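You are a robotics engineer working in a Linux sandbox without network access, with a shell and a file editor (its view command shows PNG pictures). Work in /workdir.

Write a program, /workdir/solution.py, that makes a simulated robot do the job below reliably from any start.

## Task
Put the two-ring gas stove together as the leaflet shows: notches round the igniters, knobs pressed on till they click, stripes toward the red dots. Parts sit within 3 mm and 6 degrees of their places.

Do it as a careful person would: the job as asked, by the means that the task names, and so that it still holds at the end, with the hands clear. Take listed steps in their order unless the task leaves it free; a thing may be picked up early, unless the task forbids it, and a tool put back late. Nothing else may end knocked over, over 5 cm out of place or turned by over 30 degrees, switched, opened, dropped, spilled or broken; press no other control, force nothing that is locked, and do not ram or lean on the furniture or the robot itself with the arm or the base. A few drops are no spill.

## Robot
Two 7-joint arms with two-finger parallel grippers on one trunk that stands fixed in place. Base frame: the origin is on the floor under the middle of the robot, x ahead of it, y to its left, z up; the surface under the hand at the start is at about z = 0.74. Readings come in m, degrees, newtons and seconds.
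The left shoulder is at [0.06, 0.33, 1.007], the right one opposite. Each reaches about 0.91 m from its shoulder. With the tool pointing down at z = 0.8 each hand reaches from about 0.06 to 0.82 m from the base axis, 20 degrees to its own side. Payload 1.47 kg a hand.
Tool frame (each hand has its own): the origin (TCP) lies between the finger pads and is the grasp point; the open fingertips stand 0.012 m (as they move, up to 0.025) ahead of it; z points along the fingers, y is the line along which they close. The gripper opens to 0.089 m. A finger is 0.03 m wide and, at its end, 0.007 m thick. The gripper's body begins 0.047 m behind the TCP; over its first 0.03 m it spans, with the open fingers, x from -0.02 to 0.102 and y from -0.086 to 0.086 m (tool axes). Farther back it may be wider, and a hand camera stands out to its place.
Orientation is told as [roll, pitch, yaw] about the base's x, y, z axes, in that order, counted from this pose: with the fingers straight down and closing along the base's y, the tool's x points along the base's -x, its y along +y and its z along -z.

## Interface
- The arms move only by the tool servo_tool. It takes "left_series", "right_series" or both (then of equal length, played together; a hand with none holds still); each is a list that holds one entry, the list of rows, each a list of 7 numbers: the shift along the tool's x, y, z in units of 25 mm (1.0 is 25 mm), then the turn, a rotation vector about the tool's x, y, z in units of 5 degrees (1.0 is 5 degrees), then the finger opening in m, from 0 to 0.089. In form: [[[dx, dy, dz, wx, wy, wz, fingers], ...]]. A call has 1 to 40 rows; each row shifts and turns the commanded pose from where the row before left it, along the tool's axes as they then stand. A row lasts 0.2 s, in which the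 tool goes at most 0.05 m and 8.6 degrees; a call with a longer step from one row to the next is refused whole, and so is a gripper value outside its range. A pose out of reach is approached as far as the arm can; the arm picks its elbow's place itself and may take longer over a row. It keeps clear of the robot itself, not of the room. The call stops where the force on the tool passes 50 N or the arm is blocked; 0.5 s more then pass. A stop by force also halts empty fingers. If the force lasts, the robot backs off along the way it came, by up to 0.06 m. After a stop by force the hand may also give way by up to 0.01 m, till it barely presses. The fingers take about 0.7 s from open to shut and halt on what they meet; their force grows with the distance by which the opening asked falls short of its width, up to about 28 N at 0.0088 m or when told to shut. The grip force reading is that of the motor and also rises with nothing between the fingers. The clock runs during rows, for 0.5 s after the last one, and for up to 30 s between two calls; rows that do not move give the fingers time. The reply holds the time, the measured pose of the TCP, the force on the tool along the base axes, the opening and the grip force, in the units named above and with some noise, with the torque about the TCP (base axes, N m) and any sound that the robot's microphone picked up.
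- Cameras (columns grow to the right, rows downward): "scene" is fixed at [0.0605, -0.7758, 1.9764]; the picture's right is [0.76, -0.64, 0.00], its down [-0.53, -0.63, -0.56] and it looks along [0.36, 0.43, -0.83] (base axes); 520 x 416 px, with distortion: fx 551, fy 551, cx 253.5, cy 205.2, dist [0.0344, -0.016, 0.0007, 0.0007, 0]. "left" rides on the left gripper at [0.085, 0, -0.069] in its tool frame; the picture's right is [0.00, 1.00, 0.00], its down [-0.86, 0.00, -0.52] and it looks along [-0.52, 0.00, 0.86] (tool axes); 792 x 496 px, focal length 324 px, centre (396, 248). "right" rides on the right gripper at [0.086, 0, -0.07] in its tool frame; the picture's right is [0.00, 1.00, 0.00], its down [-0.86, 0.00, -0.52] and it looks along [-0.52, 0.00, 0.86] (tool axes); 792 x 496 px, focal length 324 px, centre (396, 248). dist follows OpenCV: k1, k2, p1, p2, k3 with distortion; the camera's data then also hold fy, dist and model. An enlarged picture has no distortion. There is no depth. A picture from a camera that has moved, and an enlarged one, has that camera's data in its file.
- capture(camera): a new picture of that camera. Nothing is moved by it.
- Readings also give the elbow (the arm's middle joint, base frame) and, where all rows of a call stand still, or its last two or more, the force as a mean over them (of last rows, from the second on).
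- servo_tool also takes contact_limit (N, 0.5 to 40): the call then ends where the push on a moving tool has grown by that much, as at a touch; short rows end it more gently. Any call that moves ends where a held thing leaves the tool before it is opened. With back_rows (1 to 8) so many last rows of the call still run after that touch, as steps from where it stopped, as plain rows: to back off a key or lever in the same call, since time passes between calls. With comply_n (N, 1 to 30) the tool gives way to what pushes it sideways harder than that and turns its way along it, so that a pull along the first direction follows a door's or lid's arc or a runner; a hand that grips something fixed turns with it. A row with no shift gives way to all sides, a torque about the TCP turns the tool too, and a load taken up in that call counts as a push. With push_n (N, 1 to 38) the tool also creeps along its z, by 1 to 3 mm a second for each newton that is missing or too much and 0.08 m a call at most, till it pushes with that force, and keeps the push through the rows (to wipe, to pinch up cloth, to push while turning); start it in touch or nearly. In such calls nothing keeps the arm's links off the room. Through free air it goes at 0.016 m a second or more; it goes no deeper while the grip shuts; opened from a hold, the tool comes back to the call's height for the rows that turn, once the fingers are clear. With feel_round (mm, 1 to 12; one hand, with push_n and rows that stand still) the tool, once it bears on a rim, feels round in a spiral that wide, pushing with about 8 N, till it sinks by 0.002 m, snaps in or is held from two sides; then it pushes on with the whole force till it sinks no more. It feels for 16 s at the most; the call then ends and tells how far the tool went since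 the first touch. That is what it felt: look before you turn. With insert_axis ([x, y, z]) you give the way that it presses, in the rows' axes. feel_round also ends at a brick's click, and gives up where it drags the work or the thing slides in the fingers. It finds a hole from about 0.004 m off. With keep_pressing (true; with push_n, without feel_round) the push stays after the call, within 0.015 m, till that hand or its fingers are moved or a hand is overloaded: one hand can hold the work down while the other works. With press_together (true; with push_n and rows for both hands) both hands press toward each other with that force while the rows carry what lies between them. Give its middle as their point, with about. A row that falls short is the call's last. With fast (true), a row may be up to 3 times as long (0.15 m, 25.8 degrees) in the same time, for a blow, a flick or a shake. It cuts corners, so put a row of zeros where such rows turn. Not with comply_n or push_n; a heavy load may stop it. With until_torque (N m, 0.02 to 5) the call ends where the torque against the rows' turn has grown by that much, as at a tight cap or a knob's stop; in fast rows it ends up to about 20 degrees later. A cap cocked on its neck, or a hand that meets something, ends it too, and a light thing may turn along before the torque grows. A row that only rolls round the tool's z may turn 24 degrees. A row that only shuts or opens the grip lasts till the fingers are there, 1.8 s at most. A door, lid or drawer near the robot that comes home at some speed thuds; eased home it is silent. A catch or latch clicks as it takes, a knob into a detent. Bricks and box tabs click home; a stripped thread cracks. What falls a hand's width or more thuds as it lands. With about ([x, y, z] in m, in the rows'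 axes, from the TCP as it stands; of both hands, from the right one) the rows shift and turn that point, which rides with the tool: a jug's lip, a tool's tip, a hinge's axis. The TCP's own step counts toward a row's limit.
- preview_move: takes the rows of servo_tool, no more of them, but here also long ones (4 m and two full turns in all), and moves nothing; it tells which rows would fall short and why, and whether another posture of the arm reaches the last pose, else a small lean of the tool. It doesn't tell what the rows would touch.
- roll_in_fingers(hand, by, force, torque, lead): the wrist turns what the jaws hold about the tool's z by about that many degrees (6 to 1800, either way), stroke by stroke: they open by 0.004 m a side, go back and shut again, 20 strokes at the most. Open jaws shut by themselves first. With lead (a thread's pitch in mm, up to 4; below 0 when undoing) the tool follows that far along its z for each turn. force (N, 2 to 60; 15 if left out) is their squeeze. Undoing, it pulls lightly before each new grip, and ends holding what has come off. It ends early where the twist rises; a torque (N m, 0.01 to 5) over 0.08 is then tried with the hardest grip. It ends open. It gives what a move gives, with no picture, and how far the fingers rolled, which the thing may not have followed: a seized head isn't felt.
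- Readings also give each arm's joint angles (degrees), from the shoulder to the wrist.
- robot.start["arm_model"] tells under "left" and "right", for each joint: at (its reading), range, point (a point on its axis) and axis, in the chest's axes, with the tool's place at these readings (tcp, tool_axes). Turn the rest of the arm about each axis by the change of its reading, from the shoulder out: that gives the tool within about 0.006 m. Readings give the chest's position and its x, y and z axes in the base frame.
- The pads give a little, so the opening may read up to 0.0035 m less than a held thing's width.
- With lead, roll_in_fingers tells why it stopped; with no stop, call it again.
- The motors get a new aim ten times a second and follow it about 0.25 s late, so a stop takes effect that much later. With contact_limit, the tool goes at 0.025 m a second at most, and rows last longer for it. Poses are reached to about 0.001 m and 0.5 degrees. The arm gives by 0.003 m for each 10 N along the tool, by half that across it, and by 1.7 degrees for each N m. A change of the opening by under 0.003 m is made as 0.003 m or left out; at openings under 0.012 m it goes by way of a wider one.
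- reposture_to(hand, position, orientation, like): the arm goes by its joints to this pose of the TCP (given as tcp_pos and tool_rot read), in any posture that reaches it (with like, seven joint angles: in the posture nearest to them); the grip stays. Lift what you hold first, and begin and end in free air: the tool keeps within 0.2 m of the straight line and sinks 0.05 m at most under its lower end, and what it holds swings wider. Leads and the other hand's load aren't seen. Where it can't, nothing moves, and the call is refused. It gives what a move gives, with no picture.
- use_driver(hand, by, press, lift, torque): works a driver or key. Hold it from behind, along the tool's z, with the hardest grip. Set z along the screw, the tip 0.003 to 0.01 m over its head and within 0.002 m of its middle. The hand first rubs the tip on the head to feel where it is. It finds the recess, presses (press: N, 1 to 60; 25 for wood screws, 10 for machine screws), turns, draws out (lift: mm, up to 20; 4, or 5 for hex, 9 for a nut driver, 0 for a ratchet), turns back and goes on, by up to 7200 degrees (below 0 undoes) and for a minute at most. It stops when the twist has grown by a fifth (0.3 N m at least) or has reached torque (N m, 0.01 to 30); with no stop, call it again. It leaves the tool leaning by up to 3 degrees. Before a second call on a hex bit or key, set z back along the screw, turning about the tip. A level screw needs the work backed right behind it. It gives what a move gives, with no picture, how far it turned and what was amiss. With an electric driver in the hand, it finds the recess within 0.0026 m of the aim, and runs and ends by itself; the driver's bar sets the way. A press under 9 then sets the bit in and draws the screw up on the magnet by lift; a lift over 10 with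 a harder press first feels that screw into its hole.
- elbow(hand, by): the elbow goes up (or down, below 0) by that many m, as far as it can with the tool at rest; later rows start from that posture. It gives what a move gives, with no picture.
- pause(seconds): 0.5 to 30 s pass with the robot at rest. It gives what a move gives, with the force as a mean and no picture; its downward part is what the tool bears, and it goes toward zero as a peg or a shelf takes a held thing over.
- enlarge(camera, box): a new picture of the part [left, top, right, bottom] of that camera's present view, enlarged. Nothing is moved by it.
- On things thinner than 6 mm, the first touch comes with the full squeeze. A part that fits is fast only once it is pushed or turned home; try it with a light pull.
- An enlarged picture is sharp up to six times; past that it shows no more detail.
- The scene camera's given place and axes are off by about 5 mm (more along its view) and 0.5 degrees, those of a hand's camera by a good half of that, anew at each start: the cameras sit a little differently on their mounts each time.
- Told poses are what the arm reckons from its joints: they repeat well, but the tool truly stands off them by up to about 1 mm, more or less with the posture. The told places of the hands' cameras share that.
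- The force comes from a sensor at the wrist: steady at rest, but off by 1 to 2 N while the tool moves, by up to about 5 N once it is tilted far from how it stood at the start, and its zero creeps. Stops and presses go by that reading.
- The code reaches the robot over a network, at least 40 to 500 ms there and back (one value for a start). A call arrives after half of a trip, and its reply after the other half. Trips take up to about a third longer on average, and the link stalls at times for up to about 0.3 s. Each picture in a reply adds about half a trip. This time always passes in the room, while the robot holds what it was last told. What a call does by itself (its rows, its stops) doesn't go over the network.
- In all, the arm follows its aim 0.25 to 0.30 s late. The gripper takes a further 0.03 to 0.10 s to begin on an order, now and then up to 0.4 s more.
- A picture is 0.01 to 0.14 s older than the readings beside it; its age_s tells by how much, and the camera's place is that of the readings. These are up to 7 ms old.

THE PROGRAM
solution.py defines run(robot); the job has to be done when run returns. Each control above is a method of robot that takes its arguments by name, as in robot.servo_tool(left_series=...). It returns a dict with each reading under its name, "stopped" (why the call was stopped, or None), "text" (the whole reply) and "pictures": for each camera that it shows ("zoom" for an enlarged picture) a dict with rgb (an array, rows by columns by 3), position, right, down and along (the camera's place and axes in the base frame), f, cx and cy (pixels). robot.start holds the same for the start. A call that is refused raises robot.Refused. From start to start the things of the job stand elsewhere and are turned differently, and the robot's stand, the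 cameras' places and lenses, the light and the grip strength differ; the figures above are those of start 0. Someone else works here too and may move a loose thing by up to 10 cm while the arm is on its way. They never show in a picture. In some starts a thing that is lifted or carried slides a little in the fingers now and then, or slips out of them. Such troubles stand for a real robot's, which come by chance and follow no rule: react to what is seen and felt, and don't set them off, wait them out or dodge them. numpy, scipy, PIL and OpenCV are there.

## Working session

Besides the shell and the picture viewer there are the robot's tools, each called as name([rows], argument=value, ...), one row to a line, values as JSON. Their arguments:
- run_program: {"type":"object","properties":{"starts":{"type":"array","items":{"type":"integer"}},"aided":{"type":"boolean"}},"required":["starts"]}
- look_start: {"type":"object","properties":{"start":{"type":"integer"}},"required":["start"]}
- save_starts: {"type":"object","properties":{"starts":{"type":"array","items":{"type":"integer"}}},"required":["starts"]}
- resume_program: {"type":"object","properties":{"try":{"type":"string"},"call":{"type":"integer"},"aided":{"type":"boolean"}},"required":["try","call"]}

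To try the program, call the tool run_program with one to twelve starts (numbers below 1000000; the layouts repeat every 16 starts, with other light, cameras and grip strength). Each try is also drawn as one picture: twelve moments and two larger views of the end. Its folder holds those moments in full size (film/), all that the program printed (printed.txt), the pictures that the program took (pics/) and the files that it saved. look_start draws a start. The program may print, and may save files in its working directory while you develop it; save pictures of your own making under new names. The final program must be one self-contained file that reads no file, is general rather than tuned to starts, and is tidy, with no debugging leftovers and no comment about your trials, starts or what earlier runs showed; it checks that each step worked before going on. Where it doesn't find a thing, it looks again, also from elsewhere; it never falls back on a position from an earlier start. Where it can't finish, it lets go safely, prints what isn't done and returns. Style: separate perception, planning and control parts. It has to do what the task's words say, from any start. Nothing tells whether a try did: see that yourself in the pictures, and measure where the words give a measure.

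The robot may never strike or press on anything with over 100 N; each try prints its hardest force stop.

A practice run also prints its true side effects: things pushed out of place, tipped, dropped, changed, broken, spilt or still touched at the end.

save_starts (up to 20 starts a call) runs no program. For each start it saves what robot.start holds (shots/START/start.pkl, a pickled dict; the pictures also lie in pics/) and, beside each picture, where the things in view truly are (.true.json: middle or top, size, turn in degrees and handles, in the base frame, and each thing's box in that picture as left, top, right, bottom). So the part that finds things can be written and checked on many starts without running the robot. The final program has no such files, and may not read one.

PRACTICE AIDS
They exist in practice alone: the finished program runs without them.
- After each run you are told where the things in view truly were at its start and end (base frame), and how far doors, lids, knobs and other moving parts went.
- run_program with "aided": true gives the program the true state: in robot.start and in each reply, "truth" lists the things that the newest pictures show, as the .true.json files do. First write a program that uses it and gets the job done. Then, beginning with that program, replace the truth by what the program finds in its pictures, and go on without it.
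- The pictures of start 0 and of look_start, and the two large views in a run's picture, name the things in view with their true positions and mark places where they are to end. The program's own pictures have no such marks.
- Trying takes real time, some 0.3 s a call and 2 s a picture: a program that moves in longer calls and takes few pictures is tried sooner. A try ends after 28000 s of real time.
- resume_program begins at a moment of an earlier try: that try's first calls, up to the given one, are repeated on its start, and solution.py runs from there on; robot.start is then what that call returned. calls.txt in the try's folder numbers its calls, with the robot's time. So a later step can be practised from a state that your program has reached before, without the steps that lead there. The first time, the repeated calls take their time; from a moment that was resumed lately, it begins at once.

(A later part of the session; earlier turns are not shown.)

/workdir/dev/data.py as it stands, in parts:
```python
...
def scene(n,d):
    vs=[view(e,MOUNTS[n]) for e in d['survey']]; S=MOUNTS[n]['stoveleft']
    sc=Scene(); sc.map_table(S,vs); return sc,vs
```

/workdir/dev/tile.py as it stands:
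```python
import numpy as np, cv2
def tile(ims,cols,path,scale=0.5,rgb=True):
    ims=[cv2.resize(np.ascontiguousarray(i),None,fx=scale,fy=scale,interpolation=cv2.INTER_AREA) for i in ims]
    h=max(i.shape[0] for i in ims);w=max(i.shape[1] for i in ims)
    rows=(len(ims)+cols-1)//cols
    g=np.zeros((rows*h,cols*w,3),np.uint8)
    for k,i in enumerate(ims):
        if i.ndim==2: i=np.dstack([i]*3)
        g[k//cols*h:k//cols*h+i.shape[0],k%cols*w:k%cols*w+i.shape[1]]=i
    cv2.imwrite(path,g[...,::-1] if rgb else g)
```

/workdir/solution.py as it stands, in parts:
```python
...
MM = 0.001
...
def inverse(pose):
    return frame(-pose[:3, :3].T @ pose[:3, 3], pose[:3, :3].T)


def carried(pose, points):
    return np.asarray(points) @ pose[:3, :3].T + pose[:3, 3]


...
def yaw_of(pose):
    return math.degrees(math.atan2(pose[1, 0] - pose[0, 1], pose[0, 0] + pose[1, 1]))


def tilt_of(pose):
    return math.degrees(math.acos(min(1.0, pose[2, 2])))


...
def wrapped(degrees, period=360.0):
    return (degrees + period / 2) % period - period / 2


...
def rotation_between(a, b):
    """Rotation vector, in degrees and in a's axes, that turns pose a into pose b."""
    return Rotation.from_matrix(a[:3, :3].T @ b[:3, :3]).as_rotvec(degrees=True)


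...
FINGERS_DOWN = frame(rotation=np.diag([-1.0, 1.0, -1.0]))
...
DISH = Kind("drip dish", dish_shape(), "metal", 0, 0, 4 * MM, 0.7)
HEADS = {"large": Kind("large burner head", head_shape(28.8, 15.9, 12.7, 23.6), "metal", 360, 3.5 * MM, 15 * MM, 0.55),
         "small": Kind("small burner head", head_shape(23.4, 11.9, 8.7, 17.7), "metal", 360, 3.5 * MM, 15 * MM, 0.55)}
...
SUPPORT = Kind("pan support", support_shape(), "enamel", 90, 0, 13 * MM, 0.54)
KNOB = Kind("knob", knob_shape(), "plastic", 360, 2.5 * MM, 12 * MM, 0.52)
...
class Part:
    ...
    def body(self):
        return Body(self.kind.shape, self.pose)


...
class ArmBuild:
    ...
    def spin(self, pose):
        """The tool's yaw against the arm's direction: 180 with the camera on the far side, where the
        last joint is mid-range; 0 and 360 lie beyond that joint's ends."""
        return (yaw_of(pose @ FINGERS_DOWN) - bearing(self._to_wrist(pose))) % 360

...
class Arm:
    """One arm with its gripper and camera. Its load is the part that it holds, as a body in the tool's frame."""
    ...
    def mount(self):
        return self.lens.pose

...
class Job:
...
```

```bash
cd /workdir && cat src/d_planning.py src/e_control.py
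```

```text
# ======================================================================================
# Planning
# ======================================================================================

class ArmBuild:
    """An arm's kinematics. Its plain posture has the third joint at zero, that is, the elbow up."""

    FREE_JOINTS = [0, 1, 3, 4, 5, 6]

    def __init__(self, start, side):
        model = start["arm_model"][side]
        chest = frame(start["chest position"], np.array(start["chest axes"]).T)
        self.points, self.axes = carried(chest, model["point"]), np.array(model["axis"]) @ chest[:3, :3].T
        self.axes /= np.linalg.norm(self.axes, axis=1, keepdims=True)
        self.tool = chest @ frame(model["tcp"], Rotation.from_matrix(np.array(model["tool_axes"]).T).as_matrix())
        self.readings, self.ranges = np.array(model["at"]), np.array(model["range"])
        self.outward = 1 if side == "left" else -1
        self.shoulder = self.points[1]
        self.stretch = math.dist(self.points[3], self.shoulder) + math.dist(self.points[5], self.points[3]) - 8 * MM
        wrist = carried(inverse(self.tool), self.points[5])
        self.hand_length, self.wrist_offset = -wrist[2], math.hypot(*wrist[:2])

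    def _to_wrist(self, pose):
        return pose[:3, 3] - self.hand_length * pose[:3, 2] - self.shoulder

    def reserve(self, pose):
        """How much farther the arm could stretch at this tool pose."""
        wrist = self._to_wrist(pose)
        along = wrist @ pose[:3, 2]
        across = math.sqrt(max(wrist @ wrist - along ** 2, 0)) - self.wrist_offset
        return self.stretch - math.hypot(along, across)

    def spin(self, pose):
        """The tool's yaw against the arm's direction: 180 with the camera on the far side, where the
        last joint is mid-range; 0 and 360 lie beyond that joint's ends."""
        return (yaw_of(pose @ FINGERS_DOWN) - bearing(self._to_wrist(pose))) % 360

    def bearing_of(self, point):
        return bearing(np.asarray(point) - self.shoulder)

    def forward(self, joints):
        """The tool's pose, and each joint's point and axis, at these joint angles."""
        turns = Rotation.from_rotvec(self.axes * (joints - self.readings)[:, None], degrees=True).as_matrix()
        motion, points, axes = np.eye(4), [], []
        for point, axis, rotation in zip(self.points, self.axes, turns):
            points.append(carried(motion, point))
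            axes.append(motion[:3, :3] @ axis)
            motion = motion @ frame(point - rotation @ point, rotation)
        return motion @ self.tool, np.array(points), np.array(axes)

    def joints_for(self, pose):
        """The joint angles of the plain posture for a tool pose; None where it has none."""
        if self.reserve(pose) < 5 * MM:
            return None
        first = bearing(self._to_wrist(pose)) * np.sign(self.axes[0, 2])
        last = (180 - self.spin(pose)) * np.sign(self.axes[6] @ self.tool[:3, 2])
        joints = np.array([first, 10, 0, 100, 0, 60, last], float)
        for _ in range(30):
            tool, points, axes = self.forward(joints)
            miss = np.r_[pose[:3, 3] - tool[:3, 3], Rotation.from_matrix(pose[:3, :3] @ tool[:3, :3].T).as_rotvec()]
            if np.abs(miss).max() < 1e-4:
                joints[6] = wrapped(joints[6])
                room = np.minimum(joints - self.ranges[:, 0], self.ranges[:, 1] - joints)
                return joints if room.min() > 8 and joints[5] > 12 and abs(joints[4]) < 80 else None
            jacobian = np.c_[np.cross(axes, tool[:3, 3] - points), axes][self.FREE_JOINTS].T
            step = np.degrees(np.linalg.solve(jacobian.T @ jacobian + 1e-6 * np.eye(6), jacobian.T @ miss))
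            joints[self.FREE_JOINTS] += step * min(1, 25 / np.abs(step).max())
        return None


def between(start, goal, step, step_turn):
    """Poses on the straight way to the goal."""
    way, rotation = goal[:3, 3] - start[:3, 3], rotation_between(start, goal)
    count = max(1, math.ceil(max(np.linalg.norm(way) / step, np.linalg.norm(rotation) / step_turn)))
    return [frame(start[:3, 3] + way * t, start[:3, :3] @ Rotation.from_rotvec(rotation * t, degrees=True).as_matrix())
            for t in np.arange(1, count + 1) / count]


def gap(body, obstacles, enough=0.03):
    """The least distance from a body to the obstacles, up to what is enough."""
    probes, middle, least = carried(body.pose, body.shape.probes), carried(body.pose, body.shape.middle), enough
    for other in obstacles:
        if other.distance(middle) < body.shape.radius + least:
            least = min(least, other.distance(probes).min())
            if len(other.shape.points):
                least = min(least, body.distance(carried(other.pose, other.shape.points)).min())
    return least


def room(tool, width, obstacles, load=None):
    """The gap round the hand at a tool pose, and round the load (a body in the tool's frame) that it holds."""
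    moving = [Body(hand_shape(round(width, 3)), tool)] + ([Body(load.shape, tool @ load.pose)] if load else [])
    return min(gap(body, obstacles) for body in moving)


# ---- ways through the air

TRAVEL_HEIGHT, TRAVEL_ROOM, ELBOW_RADIUS = 0.96, 0.015, 0.15


def home_pose(build):
    return tool_pose((0.33, 0.36 * build.outward, 1.06), 180, 15)


def aloft(build, pose):
    """A pose at travel height over this one, drawn in as far as the arm needs."""
    inward = (build.shoulder - pose[:3, 3]) * (1, 1, 0) / math.dist(build.shoulder[:2], pose[:2, 3])
    options = (moved(raised(pose, max(0, TRAVEL_HEIGHT - pose[2, 3])), inward * by) for by in (0, 0.03, 0.06, 0.1))
    return next((option for option in options if build.joints_for(option) is not None), pose)


def route(build, joints, start, goal, width, obstacles, load):
    """The poses through which an arm that moves by its joints gets to the goal without touching anything."""
    if build.joints_for(goal) is None:
        raise Setback("a pose is out of reach")
    walls = [body for body in obstacles if body.shape is WALL]

    def is_clear(first, last):
        if last is None:
            return False
        steps = [build.forward(angles) for angles in np.linspace(first, last, 6 + int(np.abs(last - first).max() / 6))]
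        rooms = [room(tool, width, obstacles, load) for tool, _, _ in steps]
        elbows = [wall.distance(points[3]) - ELBOW_RADIUS for _, points, _ in steps for wall in walls]
        return (min(rooms) > min(TRAVEL_ROOM, rooms[0] - 2 * MM, rooms[-1] - 2 * MM)
                and min(elbows, default=0) >= min([0, *elbows[:len(walls)]]))

    up, over = aloft(build, start), aloft(build, goal)
    inner = tool_pose((0.45, (start[1, 3] + goal[1, 3]) / 2, 1.03), 180, 10)
    for poses in ([goal], [over, goal], [up, goal], [up, over, goal], [up, inner, over, goal]):
        postures = [np.array(joints)] + [build.joints_for(pose) for pose in poses]
        if all(is_clear(first, last) for first, last in zip(postures, postures[1:])):
            return poses
    raise Setback("there is no clear way for the arm")


# ---- where to look from

def looking_at(point, mount, yaw, pitch, distance, above=12.0):
    """Tool pose whose camera sees the point that many degrees above its axis, clear of the fingers."""
    camera = tool_pose((0, 0, 0), yaw, pitch) @ mount @ turn("x", above)
    return tool_pose(point - carried(camera, (0, 0, distance)), yaw, pitch)


def survey_poses(build, mount, round_number):
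    """High poses from which a camera sees its half of the table; each round, from slightly other places."""
    shift = (0.04 * (round_number % 2), -0.05 * (round_number % 3), 0)
    aims = [(0.48, 0.38, 31), (0.78, 0.38, 38), (0.76, 0.1, 38), (0.52, 0.1, 28)]
    poses = [looking_at(np.add((x, y, ROUGH_TABLE_HEIGHT), shift) * (1, build.outward, 1), mount, 180, pitch, 0.43)
             for x, y, pitch in aims]
    return [pose for pose in poses if build.joints_for(pose) is not None]


def calibration_poses(build, lens, stove, obstacles, count=6):
    """Tool poses, turned as differently as the arm allows, from which both red dots are seen."""
    def is_good(pose):
        view = View(lens.picture, pose @ lens.pose, [Body(Shape(boxes=finger_boxes(OPEN)), pose)])
        return (build.joints_for(pose) is not None and view.sees(carried(stove, DOTS), 0.012).all()
                and room(pose, OPEN, obstacles) > 0.025)

    options = list(filter(is_good, (looking_at(stove[:3, 3], lens.pose, build.bearing_of(stove[:3, 3]) + spin, pitch, 0.24)
                                    for spin in range(100, 261, 20) for pitch in range(-12, 37, 8))))
    chosen = options[:1]
    while 0 < len(chosen) < count:
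        chosen.append(max(options, key=lambda pose: min(np.linalg.norm(rotation_between(pose, c)) for c in chosen)))
    return sorted(chosen, key=build.spin)


def look_pose(build, mount, point, width, obstacles, variant=0):
    """A pose for a close look down on a point; each variant turns the camera another way."""
    spins = np.roll([180, 140, 220, 100, 260], -variant)
    for distance, spin, pitch in itertools.product((0.25, 0.31), spins, (20, 10, 30, 0, 40)):
        pose = looking_at(point, mount, build.bearing_of(point) + spin, pitch, distance)
        if build.joints_for(pose) is not None and room(pose, width, obstacles) > 0.02:
            return pose
    return None


# ---- grips

@dataclass(frozen=True, eq=False)
class Grip:
    """The tool's pose in a part's frame, the width of what the jaws close on, and their opening before."""
    tool: np.ndarray
    width: float
    opening: float
    cost: float


def grips_at(spots, width, opening, heights, pitches, slide=0.0, cost=0.0):
    """Grips at spots (x, y, the tool's yaw), with the fingers' lowest corner at each height; all in mm.
    A pitched finger takes a round wall up to slide off its middle, toward its low corner."""
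    grips = []
    for (x, y, yaw), height, pitch in itertools.product(spots, heights, pitches):
        off_middle = min(slide, 0.45 * abs(pitch))
        touch = np.array([x, y, height + (15 - off_middle) * math.sin(math.radians(abs(pitch)))]) * MM
        tool = tool_pose(touch, yaw, pitch) @ frame((np.sign(pitch) * off_middle * MM, 0, -finger_tip(width * MM)))
        grips.append(Grip(tool, width * MM, opening * MM, cost + abs(pitch) / 12 + abs(height - heights[0]) / 2))
    return grips


@lru_cache
def grips_for(kind):
    """A dish is taken by its rim, a support by a prong, a knob by its bar, and all else round the outside."""
    def round_about(radius, step, yaws):
        return [(radius * math.cos(math.radians(angle)), radius * math.sin(math.radians(angle)), angle + yaw)
                for angle in range(0, 360, step) for yaw in yaws]

    def up_to(limit):
        return range(-limit, limit + 1, 8)

    if kind is DISH:
        return grips_at(round_about(55.9, 15, (90, -90)), 4.2, 20, [4.5], up_to(16))
    if kind is SUPPORT:
        return grips_at(round_about(48, 90, (0, 180)), 4, 24, [31], up_to(32))
    width, all_round = 2 * kind.shape.tubes[0, 1] / MM, round_about(0, 10, (0,))
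    if kind is KNOB:
        return (grips_at(round_about(0, 180, (0,)), 11, 24, [14.5, 17], up_to(24))
                + grips_at(all_round, width, width + 12, [4, 6], up_to(24), 10, cost=5))
    heights = [1.8, 3] if kind in LIDS.values() else [2.8, 5]
    return (grips_at(all_round, width, width + 14, heights, up_to(40), 12)
            + grips_at(all_round, width, width + 7, heights[:1], up_to(16), 12, cost=2))


# ---- picking and placing

STAND_OFF, RELEASE = 0.07, 0.012


def backed_off(tool, by=STAND_OFF):
    return tool @ frame((0, 0, -by))


def strain(build, tool):
    """How awkward a tool pose is for the arm; infinite out of reach."""
    reserve = build.reserve(tool)
    if reserve < 10 * MM:
        return math.inf
    return tilt_of(tool @ FINGERS_DOWN) / 20 + ((build.spin(tool) - 180) / 110) ** 2 + max(0, 0.035 - reserve) / 0.012


def crowding(build, tool, widths, obstacles):
    """What it costs to have things close to the hand as it works at a pose; infinite if it can't."""
    if any(build.joints_for(pose) is None for pose in (tool, backed_off(tool), raised(tool, STAND_OFF))):
        return math.inf
    if min(room(tool, width, obstacles) for width in widths) < 0.6 * MM:
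        return math.inf
    return max(0, 5.5 - room(raised(tool, 4 * MM), max(widths), obstacles) / MM)


def cheapest(options, further_cost):
    """The option (cost, thing) with the least sum of its cost and its further cost, as (sum, thing)."""
    best = (math.inf, None)
    for cost, thing in sorted(options, key=lambda option: option[0]):
        if cost >= best[0]:
            break
        best = min(best, (cost + further_cost(thing), thing), key=lambda option: option[0])
    return best


def alike(kind, pose):
    """The poses in which a part looks the same as in this one."""
    return [pose @ turn("z", yaw) for yaw in range(0, 360, kind.period or 15)]


def hover_pose(build, tool, width, load, obstacles):
    """A pose above and beside the placing pose from which the camera sees past the load, with a clear
    way across; None if there is none."""
    camera_side = tool[:3, 0] * (1, 1, 0) / np.linalg.norm(tool[:2, 0])
    aside = -camera_side * (load.shape.tubes[:, 1].max() + 0.02)
    for height in (0.025, 0.035, 0.045, 0.06, 0.075):
        way = [moved(raised(tool, height), aside * share) for share in (1, 0.66, 0.33, 0)]
        if build.joints_for(way[0]) is not None and min(room(pose, width, obstacles, load) for pose in way) > 7 * MM:
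            return way[0]
    return None


def plan_placing(build, load, width, places, obstacles):
    """The best of the places for a load (a body in the tool's frame), as (cost, place)."""
    def further_cost(place):
        tool = place @ inverse(load.pose)
        cost = crowding(build, tool, (width, width + RELEASE), obstacles)
        return cost if cost < math.inf and hover_pose(build, tool, width, load, obstacles) is not None else math.inf

    return cheapest([(strain(build, place @ inverse(load.pose)), place) for place in places], further_cost)


def plan_grip(build, part, places, obstacles):
    """The best grip with which an arm can take a part and bring it to one of the places, as (cost, grip)."""
    def further_cost(grip):
        cost = crowding(build, part.pose @ grip.tool, (grip.width, grip.opening), obstacles)
        if cost < math.inf:
            load = Body(part.kind.shape, inverse(grip.tool))
            cost += plan_placing(build, load, grip.width, places, obstacles)[0] - least_placing[grip]
        return cost

    grips = [grip for grip in grips_for(part.kind) if strain(build, part.pose @ grip.tool) < math.inf]
    least_placing = {grip: min(strain(build, place @ grip.tool) for place in places) for grip in grips}
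    return cheapest([(grip.cost + strain(build, part.pose @ grip.tool) + least_placing[grip], grip) for grip in grips],
                    further_cost)


def free_place(scene, part):
    """A level spot with room for the part, near the middle of what both arms reach."""
    radius = part.kind.shape.tubes[:, 1].max()
    spots = scene.spots()[::4, ::4].reshape(-1, 3)
    rim = np.array([(math.cos(angle), math.sin(angle), 0) for angle in np.arange(8) * np.pi / 4]) * (radius + 0.01)
    flat = (scene.ground(spots[:, None] + rim) == spots[:, 2:]).all(1) & (spots[:, 0] > scene.table_map.front + radius)
    standing = [body for body in scene.bodies(part) if len(body.shape.tubes) or body.shape in (LEAFLET, WALL)]
    space = np.min([body.distance(spots + (0, 0, 5 * MM)) for body in standing], 0) - radius
    merit = np.minimum(space, 0.04) - 0.1 * np.linalg.norm(spots[:, :2] - (0.55, 0), axis=1)
    return frame(spots[np.where(flat, merit, -np.inf).argmax()])


# ======================================================================================
# Control
# ======================================================================================

class Arm:
    """One arm with its gripper and camera. Its load is the part that it holds, as a body in the tool's frame."""

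    ROW_SHIFT, ROW_TURN, ROW_TIME, ROWS_A_CALL = 0.025, 5.0, 0.2, 40
    TOUCH = 4.5

    def __init__(self, robot, side):
        self.robot, self.side = robot, side
        self.build = ArmBuild(robot.start, side)
        self._read(robot.start)
        self.opening, self.load, self.held_width = OPEN, None, 0.0
        picture = robot.start["pictures"][side]
        axes = Rotation.from_matrix(np.column_stack([picture[name] for name in ("right", "down", "along")]))
        self.lens = View(picture, inverse(self.pose) @ frame(picture["position"], axes.as_matrix()))

    def _read(self, reply):
        side = self.side
        self.pose = frame(reply[f"{side}_tcp_pos"]) @ turn("xyz", reply[f"{side}_tool_rot"]) @ FINGERS_DOWN
        self.width, self.joints = reply[f"{side}_grip_width"], reply[f"{side}_joint angles"]
        self.stopped, self.text = reply["stopped"], reply["text"]

    def _call(self, control, **arguments):
        try:
            return getattr(self.robot, control)(**arguments)
        except self.robot.Refused as refusal:
            raise Setback(f"the robot refused: {refusal}") from refusal

    @property
    def mount(self):
        return self.lens.pose

    @property
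    def holds(self):
        return self.load is not None and self.width > self.held_width / 2

    # ---- pictures

    def _view(self, picture):
        return View(picture, self.pose @ self.mount, [Body(Shape(boxes=finger_boxes(self.width)), self.pose)])

    def capture(self):
        return self._view(self._call("capture", camera=self.side)["pictures"][self.side])

    def enlarge(self, body, margin):
        """A picture that the body fills, with a margin round it."""
        pixels, depth = self.lens.project(carried(inverse(self.pose) @ body.pose, body.shape.points))
        size, low, high = self.lens.size, pixels.min(0), pixels.max(0)
        half = size / 2 * np.clip(((high - low + 2 * margin * self.lens.f / depth.min()) / size).max(), 1 / 6, 1)
        middle = np.clip((low + high) / 2, half, size - half)
        box = [int(round(value)) for value in (*(middle - half), *(middle + half))]
        return self._view(self._call("enlarge", camera=self.side, box=box)["pictures"]["zoom"])

    # ---- moves

    def _rows(self, goals, speed):
        """Rows for the straight ways from the measured pose through the goals."""
        rows, here = [], self.pose
        for goal in goals:
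            for pose in between(here, goal, speed * self.ROW_TIME, 5.0):
                shift, rotation = (inverse(here) @ pose)[:3, 3], rotation_between(here, pose)
                rows.append([*(shift / self.ROW_SHIFT).tolist(), *(rotation / self.ROW_TURN).tolist(), self.opening])
                here = pose
        return rows

    def _still(self, count):
        return [[0, 0, 0, 0, 0, 0, self.opening]] * count

    def _play(self, rows, **options):
        for first in range(0, len(rows), self.ROWS_A_CALL):
            series = {f"{self.side}_series": [rows[first:first + self.ROWS_A_CALL]]}
            self._read(self._call("servo_tool", **series, **options))
            if self.stopped:
                break
        self._check_load()

    def _check_load(self):
        if self.load is not None and not self.holds:
            raise Setback("it slipped out of the fingers")

    def _check_arrival(self, goal):
        if self.stopped or math.dist(self.pose[:3, 3], goal[:3, 3]) > 6 * MM:
            raise Setback(f"the {self.side} hand didn't get where it was sent ({self.stopped or 'out of reach'})")

    def move(self, *goals, speed=0.1):
        """Go a short way through free air, in straight lines."""
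        self._play(self._rows(goals, speed) + self._still(1))
        self._check_arrival(goals[-1])

    def reposture(self, pose):
        """Go through free air by the joints, into the plain posture."""
        orientation = Rotation.from_matrix((pose @ FINGERS_DOWN)[:3, :3]).as_euler("xyz", degrees=True)
        self._read(self._call("reposture_to", hand=self.side, position=pose[:3, 3].tolist(),
                              orientation=orientation.tolist(), like=self.build.joints_for(pose).tolist()))
        self._check_load()
        self._check_arrival(pose)

    def feel_to(self, *goals, speed=0.025, force=TOUCH):
        """Go through the goals till something pushes back with that force. Returns whether something did."""
        self._play(self._rows(goals, speed), contact_limit=force)
        return bool(self.stopped)

    def trim(self, goal):
        """Take out the sideways miss that friction in the joints has left."""
        for _ in range(3):
            if apart(self.pose, goal) < 0.35 * MM or self.feel_to(goal):
                break

    def feel_round(self):
        """Press the load lightly down and search in a small spiral till it sinks."""
        self._play(self._still(5), push_n=8, feel_round=3, insert_axis=(-self.pose[2, :3]).tolist())

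    def set_opening(self, opening):
        self.opening, self.load = float(min(opening, OPEN)), None
        self._play(self._still(2))

    def grasp(self, load, width):
        """Close the fingers on something of that width."""
        self.set_opening(0)
        if abs(self.width - width) > 1.5 * MM + 0.04 * width:
            raise Setback(f"the fingers closed to {self.width / MM:.1f} mm instead of {width / MM:.1f}")
        self.load, self.held_width = load, self.width

    def let_go(self):
        """Open the fingers a little and draw them back."""
        self.set_opening(max(self.opening, self.width + RELEASE))
        self.move(backed_off(self.pose, 0.015), backed_off(self.pose), speed=0.08)
```

```bash
cd /workdir && cat src/f_job.py; cat dev/build.sh; cat dev/data.py
```

```text
# ======================================================================================
# The job
# ======================================================================================

class Job:
    TRIES = 8
    GOOD_MATCH = 0.75

    def __init__(self, robot):
        self.arms = [Arm(robot, side) for side in ("left", "right")]
        self.scene, self.surveys = Scene(), 0
        self.working = None

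    # ---- getting about

    def obstacles(self, arm, *without):
        parked = [Body(hand_shape(OPEN), home_pose(other.build)) for other in self.arms if other is not arm]
        return self.scene.bodies(*without) + parked

    def travel(self, arm, goal, *without):
        """Bring one hand to a pose in free air, while the other waits at home."""
        if self.working not in (None, arm):
            self.park()
        self.working = arm
        for pose in route(arm.build, arm.joints, arm.pose, goal, arm.width, self.obstacles(arm, *without), arm.load):
            arm.reposture(pose)

    def park(self):
        if self.working:
            self.travel(self.working, home_pose(self.working.build))
            self.working = None

    def arms_by_nearness(self, pose):
        return sorted(self.arms, key=lambda arm: math.dist(arm.build.shoulder[:2], pose[:2, 3]))

    # ---- looking

    def view_from(self, arm, pose):
        self.travel(arm, pose)
        return arm.capture()

    def view_table(self):
        """Views of the whole table, by arm."""
        self.surveys += 1
        return {arm: [self.view_from(arm, pose) for pose in survey_poses(arm.build, arm.mount, self.surveys - 1)]
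                for arm in self.arms}

    def get_ready(self):
        """Find the stove, calibrate both hand cameras on its red dots, and find everything else."""
        for arm in reversed(self.arms):
            arm.reposture(home_pose(arm.build))
        views = self.view_table()
        stove = find_stove(sum(views.values(), []))
        if stove is None:
            raise Setback("the stove isn't to be seen")
        self.scene.map_table(stove, sum(views.values(), []))
        stoves, true_views = [], []
        for arm in reversed(self.arms):
            poses = calibration_poses(arm.build, arm.lens, stove, self.obstacles(arm))
            mount, pose, miss = calibrated([self.view_from(arm, pose) for pose in poses] + views[arm], arm.mount, stove)
            if miss > 1.5 * MM:
                raise Setback(f"the {arm.side} camera's views of the red dots don't agree")
            true_views += [view.placed(view.pose @ inverse(arm.mount) @ mount) for view in views[arm]]
            arm.lens = arm.lens.placed(mount)
            stoves.append(pose)
        self.scene.map_table(halfway(*stoves), true_views)
        self.scene.find_loose_parts(true_views)

    def survey(self):
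        """Look the whole table over anew."""
        views = sum(self.view_table().values(), [])
        known, seen = self.scene.stove, find_stove(views)
        shifted = seen is not None and np.abs(carried(seen, DOTS) - carried(known, DOTS))[:, :2].max() > 3 * MM
        self.scene.map_table(level((*seen[:2, 3], known[2, 3]), yaw_of(seen)) if shifted else known, views)
        self.scene.find_loose_parts(views)

    def look_down_on(self, pose, variant=0):
        for arm in self.arms_by_nearness(pose):
            tool = look_pose(arm.build, arm.mount, pose[:3, 3], arm.width, self.obstacles(arm), variant)
            if tool is not None:
                self.travel(arm, tool)
                return arm
        raise Setback("no hand can get over it")

    def examine(self, part, variant):
        """Measure a loose part from above, wherever it is now. Returns the view."""
        if part.pose is None:
            self.survey()
        for _ in range(2):
            if part.pose is None:
                raise Setback("it isn't to be seen")
            before = part.pose
            arm = self.look_down_on(part.pose, variant)
            if part in self.scene.refresh(arm.capture()):
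                break
            if apart(before, part.pose) < 0.03:
                view = arm.enlarge(part.body, 0.01)
                if self.remeasure(part, [view], Doubt(3 * MM, 3 * MM, 10, 180)):
                    return view
                break
        part.pose = None
        raise Setback("it isn't where it was")

    def remeasure(self, part, views, doubt):
        """Update a part's pose from close views, if the newest of them shows it well."""
        others = self.scene.near(part.body, part)
        pose = measured(part.kind, part.pose, views, doubt, others)[0]
        if measured(part.kind, pose, views[-1:], Doubt(MM, MM, 1, 1), others)[1] < self.GOOD_MATCH:
            return False
        part.pose = self.scene.settled(pose)
        return True

    # ---- picking

    def choose_grip(self, part):
        """An arm and a grip for bringing the part to its place or, failing that, to a handier spot."""
        for is_final in (True, False):
            places = alike(part.kind, self.scene.place(part)) if is_final else self.handy_places(part)
            for arm in self.arms_by_nearness(part.pose):
                cost, grip = plan_grip(arm.build, part, places, self.obstacles(arm, part))
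                if cost < math.inf:
                    return arm, grip, is_final
        raise Setback("no hand can get a grip on it")

    def handy_places(self, part):
        spot = free_place(self.scene, part)
        return [spot @ turn("z", yaw) for yaw in range(0, 360, 30)]

    def pick(self, part, view):
        """Take a part up. Returns the arm, and whether that can bring it straight to its place."""
        views = [view]
        for _ in range(3):
            arm, grip, is_final = self.choose_grip(part)
            planned = part.pose @ grip.tool
            self.travel(arm, backed_off(planned))
            arm.set_opening(grip.opening)
            views.append(arm.enlarge(part.body, 0.01))
            if not self.remeasure(part, views, Doubt(2 * MM, 3 * MM, 8, 180)):
                raise Setback("it has been moved")
            tool = part.pose @ grip.tool
            if (math.dist(tool[:3, 3], planned[:3, 3]) < 0.01 and np.linalg.norm(rotation_between(tool, planned)) < 8
                    and crowding(arm.build, tool, (grip.width, grip.opening), self.obstacles(arm, part)) < math.inf):
                break
        else:
            raise Setback("the views of it don't agree")
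        if not arm.feel_to(backed_off(tool, 0.045), backed_off(tool, 0.012)):
            arm.feel_to(tool, speed=0.015)
        if math.dist(arm.pose[:3, 3], tool[:3, 3]) > 2.5 * MM:
            raise Setback("the fingers met something on the way down")
        too_high = (inverse(tool) @ arm.pose)[2, 3]
        arm.grasp(Body(part.kind.shape, inverse(grip.tool @ frame((0, 0, too_high)))), grip.width)
        arm.move(raised(arm.pose, 0.01), raised(arm.pose, STAND_OFF), speed=0.07)
        return arm, is_final

    # ---- placing

    def measure_load(self, arm, part):
        """See how the part sits in the fingers."""
        held = Body(part.kind.shape, arm.pose @ arm.load.pose)
        view = arm.enlarge(held, 0.008)
        for doubt in (Doubt(1.5 * MM, 2 * MM, 3, 3), Doubt(4 * MM, 5 * MM, 12, 10), Doubt(7 * MM, 8 * MM, 25, 180)):
            pose, match = measured(part.kind, held.pose, [view], doubt)
            if match > self.GOOD_MATCH:
                arm.load = Body(part.kind.shape, inverse(arm.pose) @ pose)
                return
        raise Setback("it doesn't show in the fingers as it should")

    def hover(self, arm, part, places):
        """Hold the part beside the best of the places, and see how it sits in the fingers. Returns that place."""
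        obstacles = self.obstacles(arm, part)
        for attempt in range(4):
            cost, place = plan_placing(arm.build, arm.load, arm.width, places, obstacles)
            if cost == math.inf:
                break
            pose = hover_pose(arm.build, place @ inverse(arm.load.pose), arm.width, arm.load, obstacles)
            if attempt and math.dist(pose[:3, 3], arm.pose[:3, 3]) < 0.03 and np.linalg.norm(rotation_between(pose, arm.pose)) < 20:
                return place, max(pose[2, 3], arm.pose[2, 3])
            self.travel(arm, pose, part)
            self.measure_load(arm, part)
        raise Setback("it can't be put down as it sits in the fingers")

    def sighted_place(self, arm, part, place):
        """The place, corrected by where the arm's own camera sees the body that will centre the part."""
        guide, height = self.scene.guide(part)
        guide = Body(guide.shape, level((*guide.pose[:2, 3], self.scene.stove[2, 3] + height), yaw_of(guide.pose)))
        others = self.scene.near(guide, part) + [Body(part.kind.shape, arm.pose @ arm.load.pose)]
        pose, match = fitted(guide, [arm.enlarge(guide, 0.008)], Doubt(2 * MM, 0.7 * MM, 0, 0), others)
        if match < 0.35:
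            raise StoveMoved("its place doesn't show where it was")
        return level(pose[:3, 3] + (0, 0, part.kind.seat - height), yaw_of(place))

    @staticmethod
    def lower(arm, place, height, sink):
        """Bring the load over its place at that height of the tool, and lower it till it bears.
        Returns how far above the place it is then."""
        tool = place @ inverse(arm.load.pose)
        arm.move(raised(arm.pose, height - arm.pose[2, 3]), raised(tool, height - tool[2, 3]), speed=0.08)
        if not arm.feel_to(raised(tool, sink + 2 * MM)):
            arm.trim(raised(tool, sink + 2 * MM))
            arm.feel_to(raised(arm.pose, tool[2, 3] - 4 * MM - arm.pose[2, 3]), speed=0.008)
        return arm.pose[2, 3] - tool[2, 3]

    @staticmethod
    def press_home(arm):
        """Press a knob down till it clicks, or else till it withstands a light pull."""
        for force in (24, 34):
            arm.feel_to(raised(arm.pose, -0.02), speed=0.005, force=force)
            if "snap" in arm.text or "click" in arm.text or arm.feel_to(raised(arm.pose, 4 * MM), speed=0.003, force=3):
                return
        raise Setback("it doesn't click home")

    def seat(self, arm, part):
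        """Put the held part in its place. Returns that place as the arm's camera saw it."""
        allowed = 6 * MM if part.kind is KNOB else 1.8 * MM
        for attempt in range(3):
            place, height = self.hover(arm, part, alike(part.kind, self.scene.place(part)))
            place = self.sighted_place(arm, part, place)
            left_over = self.lower(arm, place, height, part.kind.sink)
            if left_over > allowed and attempt:
                arm.feel_round()
                left_over = (arm.pose @ arm.load.pose)[2, 3] - place[2, 3]
            if left_over <= allowed:
                if part.kind is KNOB:
                    self.press_home(arm)
                part.pose = arm.pose @ arm.load.pose
                arm.let_go()
                return place
            print(f"The {part} stopped {left_over / MM:.1f} mm above its place.")
            arm.move(raised(arm.pose, height - arm.pose[2, 3]), speed=0.05)
        raise Setback("it won't go down into its place")

    def set_aside(self, arm, part):
        """Put the held part down where there is room."""
        obstacles = self.obstacles(arm, part)
        cost, place = plan_placing(arm.build, arm.load, arm.width, self.handy_places(part) + [part.pose], obstacles)
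        if cost == math.inf:
            place = part.pose
        tool = place @ inverse(arm.load.pose)
        self.travel(arm, raised(tool, STAND_OFF), part)
        arm.feel_to(raised(tool, -0.01))
        part.pose = arm.pose @ arm.load.pose
        arm.let_go()

    def is_in_place(self, arm, part, place):
        """Whether the arm's camera shows the part at the place."""
        view = arm.enlarge(Body(part.kind.shape, place), 0.01)
        pose, match = measured(part.kind, place, [view], Doubt(2 * MM, 2 * MM, 3, 4), self.scene.near(part.body, part))
        off = inverse(place) @ pose
        if match > 0.6:
            part.pose = pose
        return (match > 0.6 and np.abs(off[:3, 3]).max() < 2.5 * MM and tilt_of(off) < 5
                and abs(wrapped(yaw_of(off), part.kind.period or 1e-6)) < 5)

    # ---- the steps

    def try_part(self, part, attempt):
        arm, is_final = self.pick(part, self.examine(part, attempt))
        if not is_final:
            self.set_aside(arm, part)
            return
        place = self.seat(arm, part)
        if not self.is_in_place(arm, part, place):
            raise Setback("it doesn't sit right")
        part.done = True

    def free_hand(self, part):
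        """After a setback: put down what the hand holds, and get the hand up and away from things."""
        arm = self.working
        if arm is None:
            return
        if arm.holds:
            try:
                arm.move(raised(arm.pose, max(0, self.scene.stove[2, 3] + 0.1 - arm.pose[2, 3])), speed=0.05)
                self.set_aside(arm, part)
                return
            except Setback as setback:
                print(f"The {part} couldn't be set aside: {setback}.")
        if arm.holds:
            arm.feel_to(raised(arm.pose, self.scene.table_map.height - arm.pose[2, 3]))
        if arm.load is not None:
            below = (arm.pose @ arm.load.pose)[:3, 3]
            part.pose = level((*below[:2], self.scene.ground(below)))
        if arm.load is not None or room(arm.pose, arm.width, self.scene.bodies()) < 0.02:
            arm.let_go()

    def fit_part(self, part):
        for attempt in range(self.TRIES):
            try:
                self.try_part(part, attempt)
            except Setback as setback:
                print(f"Trouble with the {part}: {setback}.")
                self.free_hand(part)
                if isinstance(setback, StoveMoved) or attempt % 3 == 2:
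                    part.pose = None
            if part.done:
                print(f"The {part} is in place.")
                return
        raise Setback(f"the {part} couldn't be put in place")

    def assemble(self):
        self.get_ready()
        for part in self.scene.parts:
            self.fit_part(part)


def run(robot):
    job = Job(robot)
    try:
        job.assemble()
    except Setback as setback:
        print(f"Stopped: {setback}.")
    try:
        job.park()
    except Setback as setback:
        print(f"The hand stays where it is: {setback}.")
    left = [str(part) for part in job.scene.parts if not part.done]
    print("Not done: " + ", ".join(left) + "." if left else "The stove is together.")
#!/bin/bash
cd /workdir; cat src/[a-f]_*.py > dev/lib.py; cat dev/lib.py $1 > solution.py; python3 -m py_compile solution.py && echo built
import sys,pickle,time; sys.path.insert(0,'/workdir/dev')
from lib import *
from tile import tile
np.set_printoptions(precision=2,suppress=True,linewidth=200)
def load(n): return pickle.load(open(f'/workdir/data/c{n}.pkl','rb'))
def view(e,mount): return View(e['picture'],e['tool']@mount[e['side']],[Body(Shape(boxes=finger_boxes(e['width'])),e['tool'])])
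def stove_truth(d):
    st=[t for t in d['truth'] if t['name'].startswith('two')][0]
    return level([*st['centre'][:2],0.7965],st['yaw']+90)@frame((-0.0795,0,0))
def draw(v,bodies,others=(),crop=None,size=300):
    im=np.ascontiguousarray(v.rgb.copy())
    s=1;o=np.zeros(2)
    if crop is not None:
        px=v.project(carried(crop.pose,crop.shape.points))[0]; c=(px.min(0)+px.max(0))/2; h=np.ptp(px,axis=0).max()*0.62
        s=size/(2*h); o=c-h
        im=cv2.warpAffine(im,np.array([[s,0,-o[0]*s],[0,s,-o[1]*s]]),(size,size),flags=cv2.INTER_CUBIC)
    for b in bodies:
        P=carried(b.pose,b.shape.points); m=v.sees(P,others=(b,*others))
        for p,k in zip((v.project(P[m])[0]-o)*s,b.shape.is_mark[m]):
            cv2.circle(im,tuple((p*16).astype(int).tolist()),12,(255,0,255) if k else (0,255,0),-1,cv2.LINE_AA,4)
    return im
def text(im,s,y=14):
    cv2.putText(im,s,(3,y),cv2.FONT_HERSHEY_SIMPLEX,0.42,(0,0,0),3,cv2.LINE_AA); cv2.putText(im,s,(3,y),cv2.FONT_HERSHEY_SIMPLEX,0.42,(255,255,0),1,cv2.LINE_AA); return im
MOUNTS=pickle.load(open('/workdir/data/mounts.pkl','rb'))
NAMES={'drip dish':'dish','large burner head':'large head','small burner head':'small head','large flame ring':'large ring','small flame ring':'small ring','large burner lid':'large lid','small burner lid':'small lid','round pan support':'support','stove knob':'knob'}
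def parts_of(ts): return [t for t in ts if t['name'] in NAMES]
def foot(t): return np.array(t['centre'])-[0,0,t['size'][2]/2]
KINDS={'drip dish':DISH,'large burner head':HEADS['large'],'small burner head':HEADS['small'],'large flame ring':RINGS['large'],'small flame ring':RINGS['small'],'large burner lid':LIDS['large'],'small burner lid':LIDS['small'],'round pan support':SUPPORT,'stove knob':KNOB}
YAW0={SUPPORT:45,KNOB:90,HEADS['large']:-90,HEADS['small']:-90}
def errs(k,pose,t):
    c=carried(pose,[0,0,{DISH:6.35,SUPPORT:23,KNOB:13}.get(k,8.5 if 'head' in k.name else 5.5 if 'ring' in k.name else 4.5)*MM])
    return np.r_[(c-t['centre'])*1e3,tilt_of(pose)-t['tilt'],wrapped(yaw_of(pose)-t['yaw']-YAW0[k],k.period) if k.period else 0]
def scene(n,d):
    vs=[view(e,MOUNTS[n]) for e in d['survey']]; S=MOUNTS[n]['stoveleft']
    sc=Scene(); sc.map_table(S,vs); return sc,vs
```

```bash
cd /workdir && cat > dev/tail_log.py <<'EOF'


# ---------------- dev logging (not part of the final program)
import pickle, re, time, traceback
np.set_printoptions(precision=2, suppress=True, linewidth=200)
LOG = {"views": [], "events": []}
STATE = {"t": 0.0, "truth": [], "ctx": [], "n": 0}
_print = print
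def print(*a):
    _print(f"[{STATE['t']:6.1f} #{STATE['n']}]", *a, flush=True)
_call0 = Arm._call
def _call(self, control, **arguments):
    STATE["n"] += 1
    r = _call0(self, control, **arguments)
    STATE["t"] = r.get("time", STATE["t"])
    if r.get("truth"):
        STATE["truth"] = r["truth"]
    text = r["text"]
    notes = [l for l in text.splitlines() if re.search("leant|hardest|heard|stopped|short|slid|left the", l)]
    if notes or r["stopped"]:
        print("   ~", self.side, control, {k: v for k, v in arguments.items() if not k.endswith("series")} if control == "servo_tool" else "",
              "| stopped:", r["stopped"], "|", " / ".join(n[:160] for n in notes if not n.startswith("stopped")), "F", r.get(f"{self.side}_ft_force"))
    return r
Arm._call = _call
_view0 = Arm._view
def _view(self, picture):
    v = _view0(self, picture)
    p = dict(picture); p["rgb"] = cv2.imencode(".png", picture["rgb"])[1]
    LOG["views"].append(dict(n=STATE["n"], ctx=list(STATE["ctx"]), side=self.side, picture=p, tool=self.pose.copy(), pose=v.pose.copy(), mount=self.mount.copy(), width=self.width,
                             load=None if self.load is None else self.load.pose.copy(), truth=STATE["truth"]))
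    return v
Arm._view = _view
_Y0 = {SUPPORT: 45, KNOB: 90, HEADS["large"]: -90, HEADS["small"]: -90}
def _truth_err(kind, pose):
    name = {"pan support": "round pan support", "knob": "stove knob"}.get(kind.name, kind.name)
    ts = [t for t in STATE["truth"] if t["name"] == name]
    if not ts or pose is None:
        return ""
    c = carried(pose, [0, 0, {DISH: 6.35, SUPPORT: 23, KNOB: 13}.get(kind, 8.5 if "head" in name else 5.5 if "ring" in name else 4.5) * MM])
    t = min(ts, key=lambda t: math.dist(t["centre"], c))
    return "err" + str(np.r_[(c - t["centre"]) * 1e3, tilt_of(pose) - t.get("tilt", 0), wrapped(yaw_of(pose) - t["yaw"] - _Y0[kind], kind.period) if kind.period else 0])
def _ps(pose):
    return "None" if pose is None else f"({pose[0,3]:.4f} {pose[1,3]:.4f} {pose[2,3]:.4f} yaw {yaw_of(pose):.1f} tilt {tilt_of(pose):.1f})"
_measured0 = measured
def measured(kind, pose, views, doubt, others=()):
    p, q = _measured0(kind, pose, views, doubt, others)
    if STATE["ctx"] and STATE["ctx"][-1] in ("remeasure", "measure_load", "is_in_place"):
        d = inverse(pose) @ p
        print(f"     {STATE['ctx'][-1]}: q {q:.2f} {_ps(p)} moved {d[:3,3]*1e3} {rotation_between(pose, p)} {_truth_err(kind, p)}")
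    LOG["events"].append(dict(n=STATE["n"], ctx=list(STATE["ctx"]), kind=kind.name, start=pose, pose=p, q=q)) if STATE["ctx"] and STATE["ctx"][-1] in ("remeasure", "measure_load", "is_in_place") else None
    return p, q
_fitted0 = fitted
def fitted(body, views, doubt, others=(), which=None, **kw):
    p, q = _fitted0(body, views, doubt, others, which, **kw)
    if STATE["ctx"] and STATE["ctx"][-1] == "sighted_place":
        print(f"     guide: match {q:.2f} {_ps(p)} moved {(p - body.pose)[:3,3]*1e3}")
        LOG["events"].append(dict(n=STATE["n"], ctx=list(STATE["ctx"]), kind="guide", start=body.pose, pose=p, q=q))
    return p, q
def _wrap(cls, name, after=None, static=False):
    f0 = getattr(cls, name)
    def f(*a, **k):
        STATE["ctx"].append(name)
        try:
            r = f0(*a, **k)
        finally:
            STATE["ctx"].pop()
        if after:
            after(r, *a)
        return r
    setattr(cls, name, staticmethod(f) if static else f)
def _after_find(r, scene, views):
    print("stove", _ps(scene.stove), "table front", scene.table_map.front, scene.table_map.sides, "walls", [_ps(w.pose) for w in scene.walls], [_ps(b.pose) for b in scene.furnishings])
    for p in scene.parts:
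        if not p.done:
            print("   ", p, _ps(p.pose))
_wrap(Scene, "find_loose_parts", _after_find)
_wrap(Scene, "refresh", lambda r, *a: r and print("   refresh: gone", [str(p) for p in r]))
_wrap(Job, "choose_grip", lambda r, job, part: print(f"   grip: {r[0].side} final {r[2]} cost {r[1].cost:.1f} tilt {tilt_of(part.pose @ r[1].tool @ FINGERS_DOWN):.0f} spin {r[0].build.spin(part.pose @ r[1].tool):.0f} open {r[1].opening:.3f}"))
_wrap(Job, "lower", lambda r, *a: print(f"   lower: left over {r*1e3:.1f} mm"), static=True)
_wrap(Arm, "grasp", lambda r, arm, *a: print(f"   grasp: width {arm.width:.4f}"))
for _n in ("remeasure", "measure_load", "is_in_place", "sighted_place", "examine", "pick", "hover", "seat", "set_aside", "survey", "get_ready", "free_hand"):
    _wrap(Job, _n)
_try0 = Job.try_part
def _try(self, part, attempt):
    print(f"== {part} (try {attempt})")
    STATE["ctx"] = [str(part)]
    return _try0(self, part, attempt)
Job.try_part = _try
_cal0 = calibrated
def calibrated(views, mount, stove):
    r = _cal0(views, mount, stove)
    print("calibrated: miss", round(r[2] * 1e3, 2), "mount shift", (inverse(mount) @ r[0])[:3, 3] * 1e3, rotation_between(mount, r[0]), _ps(r[1]))
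    return r
_run0 = run
def run(robot):
    try:
        _run0(robot)
    except Exception:
        print(traceback.format_exc())
    print("cpu", time.process_time())
    pickle.dump(LOG, open("log.pkl", "wb"))
EOF
dev/build.sh dev/tail_log.py; grep -n "def run" solution.py; head -c 1500 runs/008_start10/calls.txt
```

```text
built
1573:def run(robot):
1679:def run(robot):
1 5.4 s servo_tool
2 10.8 s servo_tool
3 12.6 s servo_tool
4 12.7 s enlarge
5 16.6 s servo_tool
6 16.6 s enlarge
7 22.3 s servo_tool
8 22.4 s enlarge
9 26.0 s servo_tool
10 26.1 s enlarge
11 27.6 s servo_tool
12 30.8 s servo_tool
13 32.6 s servo_tool
14 34.2 s servo_tool
15 35.9 s servo_tool
16 35.9 s enlarge
17 36.0 s capture
18 39.5 s servo_tool
19 44.1 s servo_tool
20 44.2 s enlarge
21 46.0 s servo_tool
22 46.1 s enlarge
23 47.6 s servo_tool
24 53.2 s servo_tool
25 55.6 s servo_tool
26 55.6 s capture
27 57.5 s servo_tool
28 62.0 s servo_tool
29 63.6 s servo_tool
30 65.7 s servo_tool
31 67.3 s servo_tool
32 67.4 s enlarge
33 71.3 s servo_tool
34 71.3 s enlarge
35 77.0 s servo_tool
36 77.1 s enlarge
37 80.5 s servo_tool
38 82.1 s servo_tool
39 82.2 s enlarge
40 86.0 s servo_tool
41 86.1 s enlarge
42 91.8 s servo_tool
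43 91.8 s enlarge
44 95.5 s servo_tool
45 95.6 s enlarge
46 97.0 s servo_tool
47 100.2 s servo_tool
48 102.3 s servo_tool
49 103.9 s servo_tool
50 105.5 s servo_tool
51 105.6 s enlarge
52 105.7 s capture
53 108.5 s servo_tool
54 108.6 s capture
55 110.4 s servo_tool
56 114.5 s servo_tool
57 116.1 s servo_tool
58 118.1 s servo_tool
59 119.7 s servo_tool
60 119.8 s enlarge
61 123.6 s servo_tool
62 123.7 s enlarge
63 129.4 s servo_tool
64 129.4 s enlarge
65 132.9 s servo_tool
66 134.7 s servo_tool
67 134.9 s enlarge
68 138.7 s servo_tool
69 138.8 s enlarge
70 144.5 s servo_tool
71 144.5 s enlarge
72 148.2 s servo_tool
73 148.2 s enlarge
74 150.3 s servo_tool
75 153
```

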